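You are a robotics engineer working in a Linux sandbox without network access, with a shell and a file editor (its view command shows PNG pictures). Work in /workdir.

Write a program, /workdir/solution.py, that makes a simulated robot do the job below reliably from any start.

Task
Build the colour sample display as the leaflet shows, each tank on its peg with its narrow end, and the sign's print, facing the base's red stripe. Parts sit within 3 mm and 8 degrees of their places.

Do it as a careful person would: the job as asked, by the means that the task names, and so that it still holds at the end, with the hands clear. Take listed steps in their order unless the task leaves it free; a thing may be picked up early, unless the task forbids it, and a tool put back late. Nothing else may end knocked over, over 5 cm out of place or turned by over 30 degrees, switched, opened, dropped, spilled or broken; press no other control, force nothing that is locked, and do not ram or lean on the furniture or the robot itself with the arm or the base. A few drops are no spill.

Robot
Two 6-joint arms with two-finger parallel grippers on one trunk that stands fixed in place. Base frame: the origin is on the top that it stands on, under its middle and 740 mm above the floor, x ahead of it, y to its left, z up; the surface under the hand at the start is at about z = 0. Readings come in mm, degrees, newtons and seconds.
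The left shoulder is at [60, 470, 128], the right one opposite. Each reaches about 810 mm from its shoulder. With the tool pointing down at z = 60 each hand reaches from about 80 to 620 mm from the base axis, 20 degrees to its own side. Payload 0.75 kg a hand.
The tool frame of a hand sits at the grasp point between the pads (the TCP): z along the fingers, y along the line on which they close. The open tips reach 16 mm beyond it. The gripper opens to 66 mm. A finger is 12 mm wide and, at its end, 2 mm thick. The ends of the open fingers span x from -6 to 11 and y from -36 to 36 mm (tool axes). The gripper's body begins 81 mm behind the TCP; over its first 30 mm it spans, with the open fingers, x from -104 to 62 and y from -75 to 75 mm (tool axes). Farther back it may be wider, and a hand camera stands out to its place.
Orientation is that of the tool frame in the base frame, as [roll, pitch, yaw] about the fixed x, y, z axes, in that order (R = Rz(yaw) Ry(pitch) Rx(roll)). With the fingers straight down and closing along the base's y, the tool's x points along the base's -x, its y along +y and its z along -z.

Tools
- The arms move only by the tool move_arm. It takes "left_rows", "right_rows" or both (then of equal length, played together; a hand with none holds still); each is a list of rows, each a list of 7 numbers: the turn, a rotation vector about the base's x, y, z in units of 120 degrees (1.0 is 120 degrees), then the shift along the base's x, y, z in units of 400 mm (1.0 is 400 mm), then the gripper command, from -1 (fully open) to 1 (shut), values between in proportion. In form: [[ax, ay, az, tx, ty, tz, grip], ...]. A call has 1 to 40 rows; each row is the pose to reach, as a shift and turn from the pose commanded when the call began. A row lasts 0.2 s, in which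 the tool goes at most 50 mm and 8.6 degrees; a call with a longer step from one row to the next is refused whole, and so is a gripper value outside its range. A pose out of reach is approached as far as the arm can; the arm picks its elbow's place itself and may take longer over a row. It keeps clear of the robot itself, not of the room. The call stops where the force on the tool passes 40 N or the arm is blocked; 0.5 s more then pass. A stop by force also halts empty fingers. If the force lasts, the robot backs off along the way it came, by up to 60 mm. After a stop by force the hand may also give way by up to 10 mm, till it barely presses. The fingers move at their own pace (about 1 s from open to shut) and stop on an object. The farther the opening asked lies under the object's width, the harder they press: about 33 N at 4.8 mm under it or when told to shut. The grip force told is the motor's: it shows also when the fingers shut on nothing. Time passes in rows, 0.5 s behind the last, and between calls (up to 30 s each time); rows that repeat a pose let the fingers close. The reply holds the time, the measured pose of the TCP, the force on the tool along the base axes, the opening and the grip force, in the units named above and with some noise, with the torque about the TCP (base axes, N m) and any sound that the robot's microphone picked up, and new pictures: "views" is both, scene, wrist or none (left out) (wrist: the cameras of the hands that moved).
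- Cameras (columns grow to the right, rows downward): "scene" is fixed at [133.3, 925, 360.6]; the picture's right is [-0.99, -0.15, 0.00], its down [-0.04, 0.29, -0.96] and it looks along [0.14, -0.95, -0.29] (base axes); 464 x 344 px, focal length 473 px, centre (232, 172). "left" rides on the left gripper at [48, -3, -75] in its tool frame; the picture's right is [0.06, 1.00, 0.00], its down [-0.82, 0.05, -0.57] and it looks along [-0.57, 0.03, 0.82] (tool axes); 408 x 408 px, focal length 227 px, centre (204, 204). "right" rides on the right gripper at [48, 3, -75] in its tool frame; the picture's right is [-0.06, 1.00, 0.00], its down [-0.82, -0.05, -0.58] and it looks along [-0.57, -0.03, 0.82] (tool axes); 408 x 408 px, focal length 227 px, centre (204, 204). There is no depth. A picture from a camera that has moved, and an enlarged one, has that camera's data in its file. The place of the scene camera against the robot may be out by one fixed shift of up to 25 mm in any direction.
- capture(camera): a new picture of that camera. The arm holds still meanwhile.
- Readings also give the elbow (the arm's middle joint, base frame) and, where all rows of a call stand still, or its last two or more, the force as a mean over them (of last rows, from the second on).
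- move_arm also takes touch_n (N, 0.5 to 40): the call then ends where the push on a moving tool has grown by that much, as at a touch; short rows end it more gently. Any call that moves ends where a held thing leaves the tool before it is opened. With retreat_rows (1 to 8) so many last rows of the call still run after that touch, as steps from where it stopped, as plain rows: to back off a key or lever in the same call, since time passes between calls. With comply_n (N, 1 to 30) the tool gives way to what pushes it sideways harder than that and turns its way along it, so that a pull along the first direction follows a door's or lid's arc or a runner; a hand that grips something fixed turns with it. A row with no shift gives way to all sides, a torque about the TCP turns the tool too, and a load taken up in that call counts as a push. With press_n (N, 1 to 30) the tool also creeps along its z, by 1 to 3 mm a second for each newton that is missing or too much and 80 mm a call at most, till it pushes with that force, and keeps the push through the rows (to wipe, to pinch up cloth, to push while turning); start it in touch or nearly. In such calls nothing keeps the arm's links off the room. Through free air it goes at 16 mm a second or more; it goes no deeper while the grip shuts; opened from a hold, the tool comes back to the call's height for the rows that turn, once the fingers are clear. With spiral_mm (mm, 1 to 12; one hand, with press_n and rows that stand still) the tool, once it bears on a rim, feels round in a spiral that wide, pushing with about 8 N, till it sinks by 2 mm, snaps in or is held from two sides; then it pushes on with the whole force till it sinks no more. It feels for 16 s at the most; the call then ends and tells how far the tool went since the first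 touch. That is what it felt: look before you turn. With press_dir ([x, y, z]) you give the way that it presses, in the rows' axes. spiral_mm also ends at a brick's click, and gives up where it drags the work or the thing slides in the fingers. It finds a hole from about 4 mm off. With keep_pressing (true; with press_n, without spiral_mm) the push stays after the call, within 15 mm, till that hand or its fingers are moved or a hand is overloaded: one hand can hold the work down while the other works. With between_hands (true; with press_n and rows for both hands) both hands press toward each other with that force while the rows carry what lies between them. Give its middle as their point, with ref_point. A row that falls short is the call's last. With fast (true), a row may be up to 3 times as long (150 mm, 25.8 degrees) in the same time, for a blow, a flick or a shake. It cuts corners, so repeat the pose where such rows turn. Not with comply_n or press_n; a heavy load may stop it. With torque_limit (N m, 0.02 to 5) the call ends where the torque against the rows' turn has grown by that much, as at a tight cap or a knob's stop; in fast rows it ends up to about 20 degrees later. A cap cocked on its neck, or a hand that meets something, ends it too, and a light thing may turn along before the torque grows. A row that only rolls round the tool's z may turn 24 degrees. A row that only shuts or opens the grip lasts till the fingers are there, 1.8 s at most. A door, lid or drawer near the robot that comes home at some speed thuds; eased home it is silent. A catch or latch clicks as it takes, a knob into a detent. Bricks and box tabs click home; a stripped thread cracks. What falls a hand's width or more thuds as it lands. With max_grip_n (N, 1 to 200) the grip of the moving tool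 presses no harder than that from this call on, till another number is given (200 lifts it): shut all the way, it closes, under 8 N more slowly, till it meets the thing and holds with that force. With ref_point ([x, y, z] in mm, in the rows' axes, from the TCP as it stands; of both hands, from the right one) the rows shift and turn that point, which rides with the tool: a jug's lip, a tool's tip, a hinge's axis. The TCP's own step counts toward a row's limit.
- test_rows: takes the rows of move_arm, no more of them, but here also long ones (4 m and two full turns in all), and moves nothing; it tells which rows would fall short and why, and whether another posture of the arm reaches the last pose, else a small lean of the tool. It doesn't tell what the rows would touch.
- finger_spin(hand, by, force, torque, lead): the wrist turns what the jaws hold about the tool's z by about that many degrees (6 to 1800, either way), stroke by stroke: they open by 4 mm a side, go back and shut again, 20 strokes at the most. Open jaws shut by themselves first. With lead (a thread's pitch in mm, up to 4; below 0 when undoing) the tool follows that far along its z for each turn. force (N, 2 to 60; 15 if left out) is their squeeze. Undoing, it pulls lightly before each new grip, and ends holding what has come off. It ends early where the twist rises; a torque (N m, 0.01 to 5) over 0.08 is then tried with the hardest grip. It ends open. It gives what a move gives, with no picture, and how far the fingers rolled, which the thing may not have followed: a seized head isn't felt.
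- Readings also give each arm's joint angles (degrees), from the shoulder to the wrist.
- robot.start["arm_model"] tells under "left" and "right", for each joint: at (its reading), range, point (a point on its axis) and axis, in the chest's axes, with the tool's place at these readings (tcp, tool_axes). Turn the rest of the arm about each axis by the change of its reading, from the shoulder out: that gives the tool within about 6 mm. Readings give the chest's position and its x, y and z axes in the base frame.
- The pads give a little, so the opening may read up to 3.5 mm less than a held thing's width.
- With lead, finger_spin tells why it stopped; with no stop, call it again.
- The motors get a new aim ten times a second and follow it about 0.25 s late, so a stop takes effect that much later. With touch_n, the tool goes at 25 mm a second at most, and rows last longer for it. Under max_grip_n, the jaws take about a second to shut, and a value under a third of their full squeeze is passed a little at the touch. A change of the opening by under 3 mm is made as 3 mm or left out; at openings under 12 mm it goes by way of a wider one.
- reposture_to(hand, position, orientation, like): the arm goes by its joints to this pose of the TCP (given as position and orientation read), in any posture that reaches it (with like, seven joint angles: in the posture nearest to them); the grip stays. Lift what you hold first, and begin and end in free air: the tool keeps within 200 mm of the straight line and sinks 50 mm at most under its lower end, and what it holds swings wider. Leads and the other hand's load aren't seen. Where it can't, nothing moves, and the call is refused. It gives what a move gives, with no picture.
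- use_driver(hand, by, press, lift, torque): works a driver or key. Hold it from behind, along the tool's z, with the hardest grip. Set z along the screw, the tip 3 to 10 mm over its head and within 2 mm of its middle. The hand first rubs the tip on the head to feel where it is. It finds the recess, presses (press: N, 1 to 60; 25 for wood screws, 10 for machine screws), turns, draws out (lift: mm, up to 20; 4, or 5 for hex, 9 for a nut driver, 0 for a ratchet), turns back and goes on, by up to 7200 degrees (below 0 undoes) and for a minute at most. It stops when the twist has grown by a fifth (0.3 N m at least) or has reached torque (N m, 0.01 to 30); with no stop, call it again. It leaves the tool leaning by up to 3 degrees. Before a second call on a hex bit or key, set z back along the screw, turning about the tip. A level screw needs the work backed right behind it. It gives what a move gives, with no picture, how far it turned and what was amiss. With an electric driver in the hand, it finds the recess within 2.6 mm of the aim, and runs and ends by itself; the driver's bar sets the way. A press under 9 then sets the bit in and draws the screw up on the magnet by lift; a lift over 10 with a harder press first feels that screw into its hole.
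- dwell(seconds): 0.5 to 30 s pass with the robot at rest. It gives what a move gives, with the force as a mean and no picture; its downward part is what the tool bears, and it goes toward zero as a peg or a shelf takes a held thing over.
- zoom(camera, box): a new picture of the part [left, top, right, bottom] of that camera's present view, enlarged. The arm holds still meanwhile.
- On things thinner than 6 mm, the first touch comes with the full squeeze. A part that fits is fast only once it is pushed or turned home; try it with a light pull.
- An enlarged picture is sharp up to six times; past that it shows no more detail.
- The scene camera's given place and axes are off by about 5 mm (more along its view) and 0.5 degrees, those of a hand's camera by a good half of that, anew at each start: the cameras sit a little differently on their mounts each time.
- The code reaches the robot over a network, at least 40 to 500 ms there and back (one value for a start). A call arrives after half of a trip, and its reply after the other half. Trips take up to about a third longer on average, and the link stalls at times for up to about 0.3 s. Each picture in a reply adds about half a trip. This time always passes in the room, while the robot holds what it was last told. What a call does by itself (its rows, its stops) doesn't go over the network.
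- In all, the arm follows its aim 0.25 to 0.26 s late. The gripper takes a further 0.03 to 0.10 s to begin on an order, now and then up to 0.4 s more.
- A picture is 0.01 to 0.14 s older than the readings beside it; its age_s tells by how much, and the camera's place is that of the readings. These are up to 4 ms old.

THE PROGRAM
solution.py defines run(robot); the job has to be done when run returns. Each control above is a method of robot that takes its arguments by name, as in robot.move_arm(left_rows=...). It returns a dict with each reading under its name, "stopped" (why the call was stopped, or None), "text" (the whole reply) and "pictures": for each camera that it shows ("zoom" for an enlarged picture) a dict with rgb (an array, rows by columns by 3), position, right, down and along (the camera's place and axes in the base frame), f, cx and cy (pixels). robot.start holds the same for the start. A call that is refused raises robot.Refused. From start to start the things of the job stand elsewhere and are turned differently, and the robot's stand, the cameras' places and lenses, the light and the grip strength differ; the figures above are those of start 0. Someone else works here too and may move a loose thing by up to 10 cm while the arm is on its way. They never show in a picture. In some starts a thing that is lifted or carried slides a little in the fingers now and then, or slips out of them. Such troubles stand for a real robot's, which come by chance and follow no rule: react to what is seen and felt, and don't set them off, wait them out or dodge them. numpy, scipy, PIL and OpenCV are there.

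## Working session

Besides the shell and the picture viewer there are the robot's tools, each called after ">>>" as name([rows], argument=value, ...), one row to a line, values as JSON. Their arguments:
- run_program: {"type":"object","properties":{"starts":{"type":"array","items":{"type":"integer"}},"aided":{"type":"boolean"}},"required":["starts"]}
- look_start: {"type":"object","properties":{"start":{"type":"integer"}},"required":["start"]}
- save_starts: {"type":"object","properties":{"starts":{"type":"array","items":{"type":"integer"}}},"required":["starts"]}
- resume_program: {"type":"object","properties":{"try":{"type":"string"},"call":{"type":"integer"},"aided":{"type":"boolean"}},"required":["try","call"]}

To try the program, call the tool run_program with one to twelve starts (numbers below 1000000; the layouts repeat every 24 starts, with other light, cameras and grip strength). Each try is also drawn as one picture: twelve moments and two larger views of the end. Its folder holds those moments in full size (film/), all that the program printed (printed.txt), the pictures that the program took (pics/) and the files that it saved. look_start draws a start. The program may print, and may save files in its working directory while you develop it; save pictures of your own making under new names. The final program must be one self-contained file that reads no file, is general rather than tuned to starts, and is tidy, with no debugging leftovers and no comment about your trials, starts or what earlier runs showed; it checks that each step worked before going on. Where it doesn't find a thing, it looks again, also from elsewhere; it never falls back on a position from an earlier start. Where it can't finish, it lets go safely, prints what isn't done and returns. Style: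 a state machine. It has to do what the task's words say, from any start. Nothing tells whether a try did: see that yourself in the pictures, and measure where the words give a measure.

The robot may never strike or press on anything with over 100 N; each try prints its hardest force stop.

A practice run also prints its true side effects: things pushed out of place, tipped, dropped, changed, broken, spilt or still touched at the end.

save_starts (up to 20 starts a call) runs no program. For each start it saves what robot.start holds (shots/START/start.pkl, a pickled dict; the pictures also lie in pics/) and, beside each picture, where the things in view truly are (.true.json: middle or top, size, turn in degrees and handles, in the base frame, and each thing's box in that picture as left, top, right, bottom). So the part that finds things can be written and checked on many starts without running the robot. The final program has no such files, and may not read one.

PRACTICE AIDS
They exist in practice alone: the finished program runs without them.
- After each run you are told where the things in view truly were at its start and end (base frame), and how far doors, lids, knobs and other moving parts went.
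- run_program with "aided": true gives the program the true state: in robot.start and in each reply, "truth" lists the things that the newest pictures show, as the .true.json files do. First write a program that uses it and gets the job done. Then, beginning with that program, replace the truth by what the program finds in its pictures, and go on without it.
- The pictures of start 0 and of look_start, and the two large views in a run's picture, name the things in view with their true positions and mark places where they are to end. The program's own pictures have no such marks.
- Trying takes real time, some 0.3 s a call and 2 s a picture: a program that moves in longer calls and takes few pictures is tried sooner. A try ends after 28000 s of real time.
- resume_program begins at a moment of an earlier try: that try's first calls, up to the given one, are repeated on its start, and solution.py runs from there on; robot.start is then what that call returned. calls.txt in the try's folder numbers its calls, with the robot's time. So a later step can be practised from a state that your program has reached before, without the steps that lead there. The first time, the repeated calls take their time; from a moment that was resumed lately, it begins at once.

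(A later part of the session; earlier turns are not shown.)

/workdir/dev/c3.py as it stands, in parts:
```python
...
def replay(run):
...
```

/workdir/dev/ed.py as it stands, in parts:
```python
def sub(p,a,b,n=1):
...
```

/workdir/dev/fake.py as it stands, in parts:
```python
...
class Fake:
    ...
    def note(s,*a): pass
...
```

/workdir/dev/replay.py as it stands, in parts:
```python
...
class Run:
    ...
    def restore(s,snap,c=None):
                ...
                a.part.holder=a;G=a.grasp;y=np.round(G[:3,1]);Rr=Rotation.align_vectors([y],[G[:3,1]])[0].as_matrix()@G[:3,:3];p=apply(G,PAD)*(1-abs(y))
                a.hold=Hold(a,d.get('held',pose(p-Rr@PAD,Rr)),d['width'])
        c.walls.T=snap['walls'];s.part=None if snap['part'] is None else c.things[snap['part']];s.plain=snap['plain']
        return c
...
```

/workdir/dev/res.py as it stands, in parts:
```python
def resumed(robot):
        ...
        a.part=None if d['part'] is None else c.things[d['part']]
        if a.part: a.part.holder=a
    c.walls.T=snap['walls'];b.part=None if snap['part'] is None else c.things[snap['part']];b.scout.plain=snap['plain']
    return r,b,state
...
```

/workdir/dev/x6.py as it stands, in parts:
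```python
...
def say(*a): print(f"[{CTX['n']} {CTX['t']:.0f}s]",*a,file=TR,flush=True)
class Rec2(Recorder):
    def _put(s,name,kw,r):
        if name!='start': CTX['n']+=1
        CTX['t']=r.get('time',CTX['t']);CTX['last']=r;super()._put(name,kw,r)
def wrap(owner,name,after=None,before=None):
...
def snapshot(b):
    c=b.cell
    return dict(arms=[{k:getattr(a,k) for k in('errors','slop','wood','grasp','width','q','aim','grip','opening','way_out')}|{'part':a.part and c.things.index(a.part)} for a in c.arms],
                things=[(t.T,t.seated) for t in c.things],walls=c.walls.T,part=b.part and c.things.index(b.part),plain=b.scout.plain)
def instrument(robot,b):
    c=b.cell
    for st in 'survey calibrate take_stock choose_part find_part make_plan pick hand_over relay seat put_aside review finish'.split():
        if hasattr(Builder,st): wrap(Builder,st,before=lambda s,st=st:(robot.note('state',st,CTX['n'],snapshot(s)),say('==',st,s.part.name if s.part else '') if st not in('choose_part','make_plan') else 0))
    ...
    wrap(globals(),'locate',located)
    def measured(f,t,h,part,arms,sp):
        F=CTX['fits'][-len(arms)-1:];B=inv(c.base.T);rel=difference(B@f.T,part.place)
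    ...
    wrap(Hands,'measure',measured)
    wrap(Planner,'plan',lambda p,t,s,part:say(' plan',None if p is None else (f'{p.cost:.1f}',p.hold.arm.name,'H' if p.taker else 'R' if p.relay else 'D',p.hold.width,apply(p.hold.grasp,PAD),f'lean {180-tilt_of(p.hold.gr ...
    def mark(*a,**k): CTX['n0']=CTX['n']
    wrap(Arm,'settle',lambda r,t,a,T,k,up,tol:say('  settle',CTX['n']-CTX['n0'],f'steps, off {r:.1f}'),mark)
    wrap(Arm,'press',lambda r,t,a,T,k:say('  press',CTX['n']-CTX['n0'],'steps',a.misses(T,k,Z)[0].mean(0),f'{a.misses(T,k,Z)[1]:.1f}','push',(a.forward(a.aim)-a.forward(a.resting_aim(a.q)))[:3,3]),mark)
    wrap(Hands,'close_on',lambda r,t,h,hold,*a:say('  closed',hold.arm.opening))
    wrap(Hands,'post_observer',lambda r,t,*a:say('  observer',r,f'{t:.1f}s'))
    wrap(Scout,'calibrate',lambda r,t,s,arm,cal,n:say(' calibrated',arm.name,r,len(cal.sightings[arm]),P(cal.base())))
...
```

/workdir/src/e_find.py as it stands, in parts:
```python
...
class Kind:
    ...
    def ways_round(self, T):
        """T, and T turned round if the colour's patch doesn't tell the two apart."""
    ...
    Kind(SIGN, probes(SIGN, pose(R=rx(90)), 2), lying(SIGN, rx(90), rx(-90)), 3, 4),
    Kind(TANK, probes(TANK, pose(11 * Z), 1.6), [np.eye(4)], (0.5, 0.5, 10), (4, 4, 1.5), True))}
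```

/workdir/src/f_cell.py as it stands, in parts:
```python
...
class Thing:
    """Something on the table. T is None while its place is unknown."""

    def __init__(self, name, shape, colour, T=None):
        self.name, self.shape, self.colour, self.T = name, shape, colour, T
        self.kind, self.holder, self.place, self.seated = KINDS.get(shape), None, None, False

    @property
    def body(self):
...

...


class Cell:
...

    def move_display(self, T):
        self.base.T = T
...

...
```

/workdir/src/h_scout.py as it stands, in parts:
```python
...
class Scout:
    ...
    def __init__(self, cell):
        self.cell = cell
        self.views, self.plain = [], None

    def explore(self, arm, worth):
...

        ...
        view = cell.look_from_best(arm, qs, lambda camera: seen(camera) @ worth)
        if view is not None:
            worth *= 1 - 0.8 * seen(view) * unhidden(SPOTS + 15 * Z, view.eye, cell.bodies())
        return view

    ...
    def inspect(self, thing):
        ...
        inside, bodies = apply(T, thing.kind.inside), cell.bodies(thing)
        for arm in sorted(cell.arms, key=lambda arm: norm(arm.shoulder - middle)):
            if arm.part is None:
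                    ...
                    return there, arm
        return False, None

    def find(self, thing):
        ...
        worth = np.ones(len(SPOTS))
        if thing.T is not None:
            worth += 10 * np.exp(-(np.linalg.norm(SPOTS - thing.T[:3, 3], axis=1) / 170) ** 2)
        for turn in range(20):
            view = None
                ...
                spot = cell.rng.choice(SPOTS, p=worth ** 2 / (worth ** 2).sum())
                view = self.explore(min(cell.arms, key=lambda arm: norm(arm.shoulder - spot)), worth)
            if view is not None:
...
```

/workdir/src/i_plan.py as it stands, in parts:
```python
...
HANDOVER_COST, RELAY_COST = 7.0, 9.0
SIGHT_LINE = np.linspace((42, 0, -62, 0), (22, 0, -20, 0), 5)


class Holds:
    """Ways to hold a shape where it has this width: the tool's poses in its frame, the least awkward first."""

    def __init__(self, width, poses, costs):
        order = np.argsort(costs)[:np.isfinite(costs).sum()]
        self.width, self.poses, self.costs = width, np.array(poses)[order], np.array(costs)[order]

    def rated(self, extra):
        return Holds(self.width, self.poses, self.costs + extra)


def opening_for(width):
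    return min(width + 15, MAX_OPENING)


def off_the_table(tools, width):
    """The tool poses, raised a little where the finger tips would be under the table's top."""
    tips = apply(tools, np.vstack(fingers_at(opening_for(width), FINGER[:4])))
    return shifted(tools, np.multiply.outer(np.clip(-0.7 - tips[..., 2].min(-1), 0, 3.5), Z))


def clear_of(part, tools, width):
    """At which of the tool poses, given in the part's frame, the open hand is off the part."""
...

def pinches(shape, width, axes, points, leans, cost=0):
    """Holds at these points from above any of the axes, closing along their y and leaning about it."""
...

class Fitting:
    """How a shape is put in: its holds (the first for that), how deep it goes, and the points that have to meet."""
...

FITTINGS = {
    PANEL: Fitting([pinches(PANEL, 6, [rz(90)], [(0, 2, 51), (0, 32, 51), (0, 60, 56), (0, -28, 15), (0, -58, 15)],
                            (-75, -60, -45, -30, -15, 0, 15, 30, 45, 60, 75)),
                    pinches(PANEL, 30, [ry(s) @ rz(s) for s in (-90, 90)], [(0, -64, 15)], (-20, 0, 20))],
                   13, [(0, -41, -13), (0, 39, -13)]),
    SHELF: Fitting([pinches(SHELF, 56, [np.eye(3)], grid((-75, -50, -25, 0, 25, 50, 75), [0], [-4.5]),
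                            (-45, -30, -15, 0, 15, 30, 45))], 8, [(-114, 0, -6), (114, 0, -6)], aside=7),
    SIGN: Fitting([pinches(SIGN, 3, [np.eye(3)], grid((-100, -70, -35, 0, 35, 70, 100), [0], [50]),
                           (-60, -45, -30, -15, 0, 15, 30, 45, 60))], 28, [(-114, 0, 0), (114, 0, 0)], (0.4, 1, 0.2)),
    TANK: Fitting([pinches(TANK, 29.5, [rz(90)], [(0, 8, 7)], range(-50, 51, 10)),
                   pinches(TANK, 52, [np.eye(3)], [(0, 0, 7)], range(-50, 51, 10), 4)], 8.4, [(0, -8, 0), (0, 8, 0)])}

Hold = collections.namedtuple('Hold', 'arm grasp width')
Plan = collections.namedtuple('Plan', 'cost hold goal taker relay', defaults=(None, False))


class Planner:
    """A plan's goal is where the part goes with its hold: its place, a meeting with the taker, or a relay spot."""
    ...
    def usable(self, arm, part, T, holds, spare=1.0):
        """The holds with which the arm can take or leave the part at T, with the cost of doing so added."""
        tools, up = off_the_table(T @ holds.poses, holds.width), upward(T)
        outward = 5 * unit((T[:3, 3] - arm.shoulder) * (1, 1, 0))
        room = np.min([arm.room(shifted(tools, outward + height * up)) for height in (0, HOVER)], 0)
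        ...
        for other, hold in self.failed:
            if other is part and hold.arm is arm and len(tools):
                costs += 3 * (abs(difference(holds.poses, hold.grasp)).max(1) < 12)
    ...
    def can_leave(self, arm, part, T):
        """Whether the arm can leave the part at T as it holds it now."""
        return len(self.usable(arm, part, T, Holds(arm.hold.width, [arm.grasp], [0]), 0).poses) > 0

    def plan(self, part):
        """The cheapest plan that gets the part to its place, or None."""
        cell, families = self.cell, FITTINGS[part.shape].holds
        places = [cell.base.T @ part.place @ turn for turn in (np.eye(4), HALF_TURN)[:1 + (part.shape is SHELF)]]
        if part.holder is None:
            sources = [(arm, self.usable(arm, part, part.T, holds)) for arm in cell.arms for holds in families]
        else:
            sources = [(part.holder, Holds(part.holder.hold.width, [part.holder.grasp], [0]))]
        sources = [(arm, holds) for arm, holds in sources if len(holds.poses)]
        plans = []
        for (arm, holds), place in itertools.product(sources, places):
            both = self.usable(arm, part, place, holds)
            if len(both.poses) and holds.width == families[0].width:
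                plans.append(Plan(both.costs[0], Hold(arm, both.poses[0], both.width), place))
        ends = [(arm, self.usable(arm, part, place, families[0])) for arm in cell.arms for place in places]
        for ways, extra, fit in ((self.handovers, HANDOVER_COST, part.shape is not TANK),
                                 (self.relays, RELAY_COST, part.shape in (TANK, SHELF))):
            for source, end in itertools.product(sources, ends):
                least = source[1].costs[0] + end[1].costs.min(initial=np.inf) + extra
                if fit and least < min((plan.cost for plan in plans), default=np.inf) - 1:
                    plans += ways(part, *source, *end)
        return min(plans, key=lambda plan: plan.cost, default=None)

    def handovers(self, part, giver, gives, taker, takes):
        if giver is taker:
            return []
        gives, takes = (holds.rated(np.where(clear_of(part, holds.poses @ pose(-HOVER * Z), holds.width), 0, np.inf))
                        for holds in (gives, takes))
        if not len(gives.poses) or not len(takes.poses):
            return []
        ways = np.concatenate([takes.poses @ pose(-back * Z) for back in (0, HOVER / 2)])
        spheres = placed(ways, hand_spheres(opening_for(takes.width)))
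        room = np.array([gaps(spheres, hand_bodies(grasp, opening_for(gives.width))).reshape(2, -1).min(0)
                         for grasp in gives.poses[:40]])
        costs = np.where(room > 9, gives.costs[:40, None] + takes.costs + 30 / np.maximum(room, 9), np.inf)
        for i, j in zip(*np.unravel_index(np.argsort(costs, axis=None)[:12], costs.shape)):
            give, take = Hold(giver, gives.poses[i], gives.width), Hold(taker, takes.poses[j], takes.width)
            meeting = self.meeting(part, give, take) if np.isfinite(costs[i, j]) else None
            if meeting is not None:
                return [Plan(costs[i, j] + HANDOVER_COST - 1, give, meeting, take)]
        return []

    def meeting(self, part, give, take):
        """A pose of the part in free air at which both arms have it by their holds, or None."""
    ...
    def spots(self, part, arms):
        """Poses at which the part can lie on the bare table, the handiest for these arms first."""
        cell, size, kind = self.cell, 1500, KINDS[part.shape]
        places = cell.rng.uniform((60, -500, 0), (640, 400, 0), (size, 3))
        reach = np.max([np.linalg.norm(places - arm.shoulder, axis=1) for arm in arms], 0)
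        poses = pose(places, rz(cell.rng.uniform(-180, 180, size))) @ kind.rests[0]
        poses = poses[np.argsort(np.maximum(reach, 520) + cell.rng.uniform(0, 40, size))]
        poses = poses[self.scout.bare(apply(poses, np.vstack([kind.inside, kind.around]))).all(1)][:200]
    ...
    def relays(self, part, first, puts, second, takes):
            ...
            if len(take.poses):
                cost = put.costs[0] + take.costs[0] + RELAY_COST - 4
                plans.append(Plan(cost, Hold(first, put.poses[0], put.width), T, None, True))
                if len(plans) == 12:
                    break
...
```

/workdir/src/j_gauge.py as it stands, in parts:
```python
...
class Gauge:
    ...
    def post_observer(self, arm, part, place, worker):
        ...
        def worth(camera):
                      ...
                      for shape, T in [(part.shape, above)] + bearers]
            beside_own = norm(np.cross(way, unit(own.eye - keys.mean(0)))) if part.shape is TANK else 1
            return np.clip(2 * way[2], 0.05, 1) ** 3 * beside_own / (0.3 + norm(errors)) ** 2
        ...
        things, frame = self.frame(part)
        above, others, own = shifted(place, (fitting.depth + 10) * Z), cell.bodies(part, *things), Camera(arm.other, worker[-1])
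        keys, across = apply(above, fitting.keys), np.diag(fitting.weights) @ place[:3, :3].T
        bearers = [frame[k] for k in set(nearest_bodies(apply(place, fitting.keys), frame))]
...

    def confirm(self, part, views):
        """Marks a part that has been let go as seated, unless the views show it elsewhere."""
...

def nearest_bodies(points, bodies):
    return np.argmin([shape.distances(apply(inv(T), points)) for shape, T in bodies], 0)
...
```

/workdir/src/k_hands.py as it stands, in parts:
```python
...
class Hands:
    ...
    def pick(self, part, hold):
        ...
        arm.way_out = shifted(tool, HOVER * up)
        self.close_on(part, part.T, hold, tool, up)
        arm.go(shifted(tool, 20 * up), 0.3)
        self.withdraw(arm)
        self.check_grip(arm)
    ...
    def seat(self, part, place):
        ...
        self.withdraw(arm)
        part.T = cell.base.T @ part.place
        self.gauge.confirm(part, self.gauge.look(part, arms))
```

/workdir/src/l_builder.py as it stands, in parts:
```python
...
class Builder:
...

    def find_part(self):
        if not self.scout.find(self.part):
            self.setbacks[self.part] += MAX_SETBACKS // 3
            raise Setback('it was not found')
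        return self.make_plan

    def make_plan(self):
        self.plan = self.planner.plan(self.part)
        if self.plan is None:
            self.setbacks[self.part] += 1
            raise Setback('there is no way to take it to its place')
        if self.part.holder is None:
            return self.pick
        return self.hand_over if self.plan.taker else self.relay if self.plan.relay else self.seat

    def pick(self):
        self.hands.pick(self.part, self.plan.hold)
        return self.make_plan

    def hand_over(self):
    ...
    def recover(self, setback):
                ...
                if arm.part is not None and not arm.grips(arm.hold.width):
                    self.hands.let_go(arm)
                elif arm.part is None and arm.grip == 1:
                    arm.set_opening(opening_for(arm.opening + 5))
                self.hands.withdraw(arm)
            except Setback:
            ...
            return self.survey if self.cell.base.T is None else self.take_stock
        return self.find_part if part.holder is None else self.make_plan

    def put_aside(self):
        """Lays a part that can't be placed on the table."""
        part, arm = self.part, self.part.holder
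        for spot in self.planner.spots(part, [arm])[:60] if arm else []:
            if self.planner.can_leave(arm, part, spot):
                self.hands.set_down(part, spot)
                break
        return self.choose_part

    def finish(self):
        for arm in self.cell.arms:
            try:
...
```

```bash
cd /workdir; cat > dev/e1.py <<'E'
from ed import *
between('i_plan.py',"class Holds:","def opening_for",'''class Holds:
    """Ways to hold a shape where it has this width: the tool's poses in its frame, the least awkward first.

    Only firm holds will do for seating. The others serve to get the part into a better position.
    """

    def __init__(self, width, firm, poses, costs):
        order = np.argsort(costs)[:np.isfinite(costs).sum()]
        self.width, self.firm, self.poses, self.costs = width, firm, np.array(poses)[order], np.array(costs)[order]

    def rated(self, extra):
        return Holds(self.width, self.firm, self.poses, self.costs + extra)

    def hold(self, arm, k=0):
        return Hold(arm, self.poses[k], self.width, self.firm)


def present_hold(arm):
    return Holds(arm.hold.width, arm.hold.firm, [arm.grasp], [0])


''')
between('i_plan.py',"def pinches(","class Fitting:",'''def pinches(shape, width, axes, points, leans, rolls=(0,), cost=0):
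    """Holds at these points from above any of the axes, closing along their y, leaning about it and rolled off it."""
    poses, costs, tips = [], [], np.vstack(fingers_at(opening_for(width), FINGER[:4]))
    for frame, point, yaw, lean, roll in itertools.product(axes, np.array(points, float), (0, 180), leans, rolls):
        R = upright(yaw, lean, roll)
        dip = ((tips - PAD) @ R[2]).min() + TIP - PAD[2]
        poses.append(pose(point - frame @ (R @ PAD + dip * Z), frame @ R))
        costs.append(cost + abs(roll) / 4 + ((lean + 8) / 35) ** 2 + ((point - shape.middle) @ frame[:, 0] / 40) ** 2)
    free = gaps(placed(np.array(poses), HAND_SPHERES), [(shape, np.eye(4))]) > 5
    return Holds(width, cost == 0, poses, np.where(free, costs, np.inf))


''')
between('i_plan.py',"FITTINGS = {","class Planner:",'''FITTINGS = {
    PANEL: Fitting([pinches(PANEL, 6, [rz(90)], [(0, 2, 51), (0, 32, 51), (0, 60, 56), (0, -28, 15), (0, -58, 15)],
                            range(-75, 76, 15)),
                    pinches(PANEL, 30, [ry(s) @ rz(s) for s in (-90, 90)], [(0, -64, 15)], (-20, 0, 20), cost=1)],
                   13, [(0, -41, -13), (0, 39, -13)]),
    SHELF: Fitting([pinches(SHELF, 56, [np.eye(3)], grid(range(-75, 76, 25), [0], [-4.5]), range(-45, 46, 15)),
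                    pinches(SHELF, 56, [rx(180)], grid(range(-75, 76, 25), [0], [-1]), range(-45, 46, 15), cost=1)],
                   8, [(-114, 0, -6), (114, 0, -6)], aside=7),
    SIGN: Fitting([pinches(SIGN, 3, [np.eye(3)], grid((-100, -70, -35, 0, 35, 70, 100), [0], [50]),
                           range(-60, 61, 15))], 28, [(-114, 0, 0), (114, 0, 0)], (0.4, 1, 0.2)),
    TANK: Fitting([pinches(TANK, 29.5, [rz(90)], [(0, 8, 7)], range(-50, 51, 10)),
                   pinches(TANK, 29.5, [rz(90)], [(0, 8, 7)], range(-45, 46, 15), (-22, -12, 12, 22), cost=1),
                   pinches(TANK, 52, [np.eye(3)], [(0, 0, 7)], range(-50, 51, 10), (-12, 0, 12), cost=4)],
                  8.4, [(0, -8, 0), (0, 8, 0)])}


''')
sub('i_plan.py',"""SIGHT_LINE = ""","""Hold = collections.namedtuple('Hold', 'arm grasp width firm')
Plan = collections.namedtuple('Plan', 'cost hold goal taker relay', defaults=(None, False))
SIGHT_LINE = """)
sub('i_plan.py',"Holds(arm.hold.width, [arm.grasp], [0]), 0)","present_hold(arm), 0)")
between('i_plan.py',"    def plan(self, part):","    def meeting(",'''    def plan(self, part):
        """The cheapest plan that gets the part to its place, or None."""
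        cell, families = self.cell, FITTINGS[part.shape].holds
        places = [cell.base.T @ part.place @ turn for turn in (np.eye(4), HALF_TURN)[:1 + (part.shape is SHELF)]]
        if part.holder is None:
            sources = [(arm, self.usable(arm, part, part.T, holds)) for arm in cell.arms for holds in families]
        else:
            sources = [(part.holder, present_hold(part.holder))]
        sources = sorted(((arm, holds) for arm, holds in sources if len(holds.poses)), key=lambda one: one[1].costs[0])
        plans = []
        for (arm, holds), place in itertools.product(sources, places):
            both = self.usable(arm, part, place, holds.rated(0 if holds.firm else np.inf))
            if len(both.poses):
                plans.append(Plan(both.costs[0], both.hold(arm), place))
        ends = [(arm, self.usable(arm, part, place, families[0])) for arm in cell.arms for place in places]
        for ways, extra, fit in ((self.handovers, HANDOVER_COST, part.shape is not TANK),
                                 (self.relays, RELAY_COST, part.shape in (TANK, SHELF)),
                                 (self.detours, 3 * HANDOVER_COST, part.shape is not TANK)):
            for source, end in itertools.product(sources, ends):
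                least = source[1].costs[0] + end[1].costs.min(initial=np.inf) + extra
                if fit and least < min((plan.cost for plan in plans), default=np.inf) - 1:
                    plans += [plan._replace(cost=plan.cost + extra) for plan in ways(part, *source, *end)]
        return min(plans, key=lambda plan: plan.cost, default=None)

    def handovers(self, part, giver, gives, taker, takes):
        if giver is taker:
            return []
        costs = pairings(part, gives, takes)
        for i, j in zip(*np.unravel_index(np.argsort(costs, axis=None)[:12], costs.shape)):
            give, take = gives.hold(giver, i), takes.hold(taker, j)
            meeting = self.meeting(part, give, take) if np.isfinite(costs[i, j]) else None
            if meeting is not None:
                return [Plan(costs[i, j], give, meeting, take)]
        return []

    def detours(self, part, giver, gives, taker, takes):
        """A hand-over to the other arm, from which the giver can take the part back by a better hold."""
        between = FITTINGS[part.shape].holds[0]
        if giver is not taker:
            return []
        onward = pairings(part, takes, between).min(0, initial=np.inf) - between.costs
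        return self.handovers(part, giver, gives, giver.other, between.rated(onward))

''')
between('i_plan.py',"        cell, size, kind = self.cell, 1500","        poses = poses[np.argsort(np.maximum(reach",'''        cell, size, kind = self.cell, 1500, KINDS[part.shape]
        places = cell.rng.uniform((60, -500, 0), (640, 400, 0), (size, 3)) - part.shape.corners[:, 2].min() * Z
        reach = np.max([np.linalg.norm(places - arm.shoulder, axis=1) for arm in arms], 0)
        poses = pose(places, rz(cell.rng.uniform(-180, 180, size)))
''')
between('i_plan.py',"                cost = put.costs[0] + take.costs[0] + RELAY_COST - 4","                if len(plans) == 12",'''                plans.append(Plan(put.costs[0] + take.costs[0] - 4, put.hold(first), T, None, True))
''')
sub('i_plan.py',"class Planner:",'''def pairings(part, gives, takes):
    """The cost of each of the first holds against each hold by which the other hand may take the part over."""
    if not len(gives.poses) or not len(takes.poses):
        return np.zeros((0, len(takes.poses)))
    ways = np.concatenate([takes.poses @ pose(-back * Z) for back in (0, HOVER / 2)])
    spheres = placed(ways, hand_spheres(opening_for(takes.width)))
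    room = np.array([gaps(spheres, hand_bodies(grasp, opening_for(gives.width))).reshape(2, -1).min(0)
                     for grasp in gives.poses[:40]])
    clear = [clear_of(part, holds.poses @ pose(-HOVER * Z), holds.width) for holds in (gives, takes)]
    costs = gives.costs[:40, None] + takes.costs + 30 / np.maximum(room, 9) - 1
    return np.where((room > 9) & np.outer(clear[0][:40], clear[1]), costs, np.inf)


class Planner:''')
sub('i_plan.py',"""        tools, up = off_the_table(T @ holds.poses, holds.width), upward(T)
""","""        if not len(holds.poses):
            return holds
        tools, up = off_the_table(T @ holds.poses, holds.width), upward(T)
""")
sub('i_plan.py',"if other is part and hold.arm is arm and len(tools):","if other is part and hold.arm is arm:")

sub('f_cell.py','"""Something on the table. T is None while its place is unknown."""','"""Something on the table. T is None while its pose is unknown; it was picked from source, and last known near."""')
sub('f_cell.py',"self.seated = KINDS.get(shape), None, None, False\n","self.seated = KINDS.get(shape), None, None, False\n        self.source = self.near = None\n")
sub('h_scout.py',"""        if thing.T is not None:
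            worth += 10 * np.exp(-(np.linalg.norm(SPOTS - thing.T[:3, 3], axis=1) / 170) ** 2)
""","""        for T in (thing.T, thing.near):
            if T is not None:
                worth += 10 * np.exp(-(np.linalg.norm((SPOTS - T[:3, 3])[:, :2], axis=1) / 170) ** 2)
""")
sub('h_scout.py',"view = self.explore(min(cell.arms, key=lambda arm: norm(arm.shoulder - spot)), worth)","view = self.explore(cell.free_arms(spot)[0], worth)")
between('h_scout.py',"        for arm in sorted(cell.arms, key=lambda arm: norm(arm.shoulder - middle)):","        return False, None",'''        for arm in cell.free_arms(middle):
            arm.set_opening(MAX_OPENING)
            qs = cell.viewpoints(arm, middle[None], (150 + 0.5 * size, 350 + 0.5 * size), 40)
            view = cell.look_from_best(arm, qs, worth, round_about(thing, 25))
            if view is not None:
                there = self.recognise(thing, view, thing.kind.ways_round(T), thing.kind.spread)
                if there and thing.shape is SIGN:
                    thing.T = print_side_right(view, thing.T)
                return there, arm
''')
sub('f_cell.py',"    def move_display(self",'''    def free_arms(self, point):
        """The arms that hold nothing, the nearest to the point first."""
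        return sorted((arm for arm in self.arms if arm.part is None), key=lambda arm: norm(arm.shoulder - point))

    def move_display(self''')
sub('e_find.py',"(0.5, 0.5, 10), (4, 4, 1.5), True)","(0.3, 0.3, 10), (4, 4, 0.25), True)")
sub('k_hands.py',"""        self.close_on(part, part.T, hold, tool, up)
""","""        self.close_on(part, part.T, hold, tool, up)
        part.source = part.T
""")
between('k_hands.py',"        part.T = cell.base.T @ part.place\n",None,'''        if not self.gauge.confirm(part, arms):
            raise Setback('the part is not home')
''')
between('j_gauge.py',"    def confirm(self","def nearest_bodies",'''    def confirm(self, part, arms):
        """Whether these arms' cameras show a part that no hand holds at home. Its pose is brought up to date."""
        def gauged(turn, shift):
            part.T = place = self.cell.base.T @ part.place
            return self.gauge(part, place, views, play(place, turn, shift, place))

        part.T, part.seated = self.cell.base.T @ part.place, False
        views = self.look(part, arms)
        seen = gauged((1, 1, 2), (1.5, 1, 0.5))
        if seen.fit.quality < 0.6 or not seen.home(0.8):
            free = gauged(4, 3)
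            seen = free if free.fit.quality > seen.fit.quality + 0.1 or not seen.home(0.8) else seen
        part.seated = seen.fit.quality > 0.45 and seen.home(0.8)
        part.T = self.cell.base.T @ part.place if part.seated else seen.T
        return part.seated


''')
sub('j_gauge.py',"""        above, others, own = shifted(place, (fitting.depth + 10) * Z), cell.bodies(part, *things), Camera(arm.other, worker[-1])
""","""        above, others = shifted(place, (fitting.depth + 10) * Z), cell.bodies(part, *things)
        own_eye = arm.other.camera_at(worker[-1])[:3, 3]
""")
sub('j_gauge.py',"own.eye - keys","own_eye - keys")

between('l_builder.py',"    def find_part(self):","    def make_plan",'''    def find_part(self):
        part, cell = self.part, self.cell
        if not self.scout.find(part):
            self.setbacks[part] += MAX_SETBACKS // 3
            raise Setback('it was not found')
        found, place = part.T, cell.base.T @ part.place
        if norm(found[:3, 3] - place[:3, 3]) < 5:
            if self.hands.gauge.confirm(part, [self.scout.looked_last]):
                return self.choose_part
            part.T = found
        return self.make_plan

    def find_display(self):
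        cell, stood = self.cell, self.cell.base.T
        found = self.scout.find(cell.base)
        cell.move_display(pose(cell.base.T[:3, 3] * (1, 1, 0) + BASE_TOP * Z, rz(yaw_of(cell.base.T))) if found else stood)
        return self.find_part if self.part.holder is None else self.make_plan

''')
sub('h_scout.py',"        self.views, self.plain = [], None\n","        self.views, self.plain, self.looked_last = [], None, None\n")
sub('h_scout.py',"""            if view is not None:
                there = self.recognise(thing, view, thing.kind.ways_round(T), thing.kind.spread)
""","""            if view is not None:
                there, self.looked_last = self.recognise(thing, view, thing.kind.ways_round(T), thing.kind.spread), arm
""")
sub('l_builder.py',"""                    self.hands.let_go(arm)
""","""                    self.hands.let_go(arm)
                    if part.holder is None:
                        part.near, part.T = part.T, part.source
""")
sub('l_builder.py',"""        return self.find_part if part.holder is None else self.make_plan

    def put_aside""","""        if isinstance(setback, DisplayMoved):
            return self.find_display
        return self.find_part if part.holder is None else self.make_plan

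    def put_aside""")
between('l_builder.py',"    def put_aside(self):","    def finish(self):",'''    def put_aside(self):
        """Puts a part that can't be placed back where it came from, or on the table."""
        part, arm = self.part, self.part.holder
        if arm is not None and self.setbacks[part] < MAX_SETBACKS + 4:
            spots = [part.source, *self.planner.spots(part, [arm])[:60]]
            spot = next((spot for spot in spots if self.planner.can_leave(arm, part, spot)), None)
            if spot is not None:
                self.hands.set_down(part, spot)
        return self.choose_part if part.holder is None else self.finish

''')
x='/workdir/dev/x6.py'
sub(x,"'grasp','width','q'","'grasp','q'")
sub(x,"|{'part':a.part and c.things.index(a.part)}","|{'part':a.part and c.things.index(a.part)}|(dict(held=a.hold.grasp,width=a.hold.width,firm=a.hold.firm) if a.hold else {})")
sub(x,"plain=b.scout.plain)","plain=b.scout.plain,more=[(t.source,t.near) for t in c.things])")
sub(x,"find_part make_plan","find_part find_display make_plan")
between(x,"    def measured(","    wrap(Planner,'plan'","""    def measured(G,t,g,part,place,views,sp):
        F=CTX['fits'][CTX['f0']:];rel=difference(inv(G.place)@G.T,np.eye(4));f=G.fit
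        robot.note('measure',c.things.index(part),f.T,G.place,CTX['n'])
        say('  gauge',' '.join(f'a{x.quality:.2f}/{x.found:.0f}/{norm(apply(x.T@inv(T),f.T[:3,3])-f.T[:3,3]):.1f}' for x,T in F[:len(views)]),f'q {f.quality:.2f}/{f.found:.0f} slid',difference(f.T,CTX['T0']),'rel',rel,'true',TRUE(part,G.T),f'{t:.1f}s')
    def TRUE(part,T):
        key={PANEL:'side panel',SHELF:'pegged',SIGN:'header'}.get(part.shape,part.colour+' sample');tr=CTX.get('tr',{})
        ts=[t for t in CTX['last'].get('truth') or [] if key in t['name']]
        if not ts or 'display base' not in tr: return ''
        t=min(ts,key=lambda t:norm(np.array(t['centre'])-apply(T,part.shape.middle)));bs=tr['display base'];B=pose(np.array(bs['centre'])+10*Z,rz(bs['yaw']))
        return apply(inv(B),t['centre'])-apply(part.place,np.array([0,0,13.4]) if part.shape is TANK else part.shape.middle),t['tilt']
    wrap(Gauge,'gauge',measured,lambda g,part,*a:CTX.update(f0=len(CTX.get('fits',[])),T0=part.body[1]))
    wrap(Gauge,'confirm',lambda r,t,*a:say('  confirm',r))
""")
sub(x,"CTX['last']=r;","CTX['last']=r;CTX.setdefault('tr',{}).update({'display base':t for t in r.get('truth') or [] if 'display base' in t['name']});")
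sub(x,"wrap(Hands,'close_on',lambda r,t,h,hold,*a:","wrap(Hands,'close_on',lambda r,t,h,p,T,hold,*a:")
sub(x,"wrap(Hands,'post_observer'","wrap(Gauge,'post_observer'")
sub(x,"""f'steps, off {r:.1f}')""","""f'steps, off {r:.1f} F {a.force@up:.1f}')""")
sub(x,""",'push',(a.forward(a.aim)-a.forward(a.resting_aim(a.q)))[:3,3])""",""",'F',a.force)""")
sub('/workdir/dev/replay.py',"d['width'])","d['width'],d.get('firm',True))")
sub('/workdir/dev/replay.py',"        c.walls.T=snap['walls'];","        for t,m in zip(c.things,snap.get('more',[])): t.source,t.near=m[:2]\n        c.walls.T=snap['walls'];")
sub('/workdir/dev/res.py',"        if a.part: a.part.holder=a\n","        if a.part: a.part.holder=a;a.hold=Hold(a,d['held'],d['width'],d['firm'])\n    for th,m in zip(c.things,snap['more']): th.source,th.near=m[:2]\n")
E
python3 -c "
import sys;sys.path.insert(0,'dev');exec(open('dev/e1.py').read())"; cd dev; (N=1 python3 q1.py 0 7 8 15 > ../tmp/qa.txt & N=1 python3 q1.py 16 12 14 22 > ../tmp/qb.txt; wait); cat ../tmp/qa.txt ../tmp/qb.txt; cat f1.py
```

```text
0 l2 l9 l2 r2 r11 r3 r3 r3 rR17 r9 r9 r6 lH14 10s
7 l2 l6 l2 r2 rR12 rR11 r4 r4 rR12 rR16 r3 rR13 l2 15s
8 l2 l2 l4 r2 rR20 r3 rR15 r4 rR19 rR23 rR13 r4 lH11 28s
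15 lH13 l2 l2 r3 r3 r3 r4 rR12 r3 NONE r10 rR12 l2 6s
16 l4 l3 l5 r2 r3 rR15 r4 rR11 r3 r4 r3 r9 l2 12s
12 lH13 l2 l2 r2 r4 r4 r4 rR13 r4 r4 rR17 rR13 l2 14s
14 l3 lH15 l2 rH11 rR12 r4 r4 rR11 rR16 r3 r7 rR10 l2 15s
22 l4 l2 l2 rH11 r5 r5 l5 rR15 r4 rR13 r4 rR11 l2 14s
"""dry run of the whole state machine against the kinematic stand-in, with perception stubbed"""
from q1 import *
import fake,lib
class F(Fake):
    def move_arm(s,**k):
        r=super().move_arm(**k)
        for n in('left','right'):
            if s.r[n+'_opening']<.1: s.r[n+'_opening']=r[n+'_opening']=s.width-1
        return r
    def zoom(s,camera,box): return {'pictures':{'zoom':s.capture(camera)['pictures'][camera]}}
lib.locate=lambda V,sh,T,*a,**k:Fit(T,np.eye(6),np.ones(100))
lib.relate=lambda V,sh,T,*a,**k:Fit(T,np.eye(6),np.ones(100))
lib.off_by=lambda *a:(0,0)
lib.shows_colour=lambda *a:True
lib.print_side_right=lambda v,T:T
import q1;q1.Fake=F
for s in map(int,sys.argv[1:]):
    c,sc,pl=setup(s);b=Builder(c.robot);b.cell,b.scout,b.planner,b.hands=c,sc,pl,Hands(c,sc);t=time.time();ev=[]
    co=b.hands.close_on
    def close(hold,*a): c.robot.width=hold.width;co(hold,*a)
    b.hands.close_on=close;rec=b.recover
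    def recover(e): ev.append(f'{b.part.name}: {e}');return rec(e)
    b.recover=recover;b.survey=b.choose_part;b.run()
    print(s,sum(p.seated for p in c.parts),'calls',c.robot.calls,'rows',c.robot.rows,f'{time.time()-t:.0f}s',ev[:6],flush=True)
```

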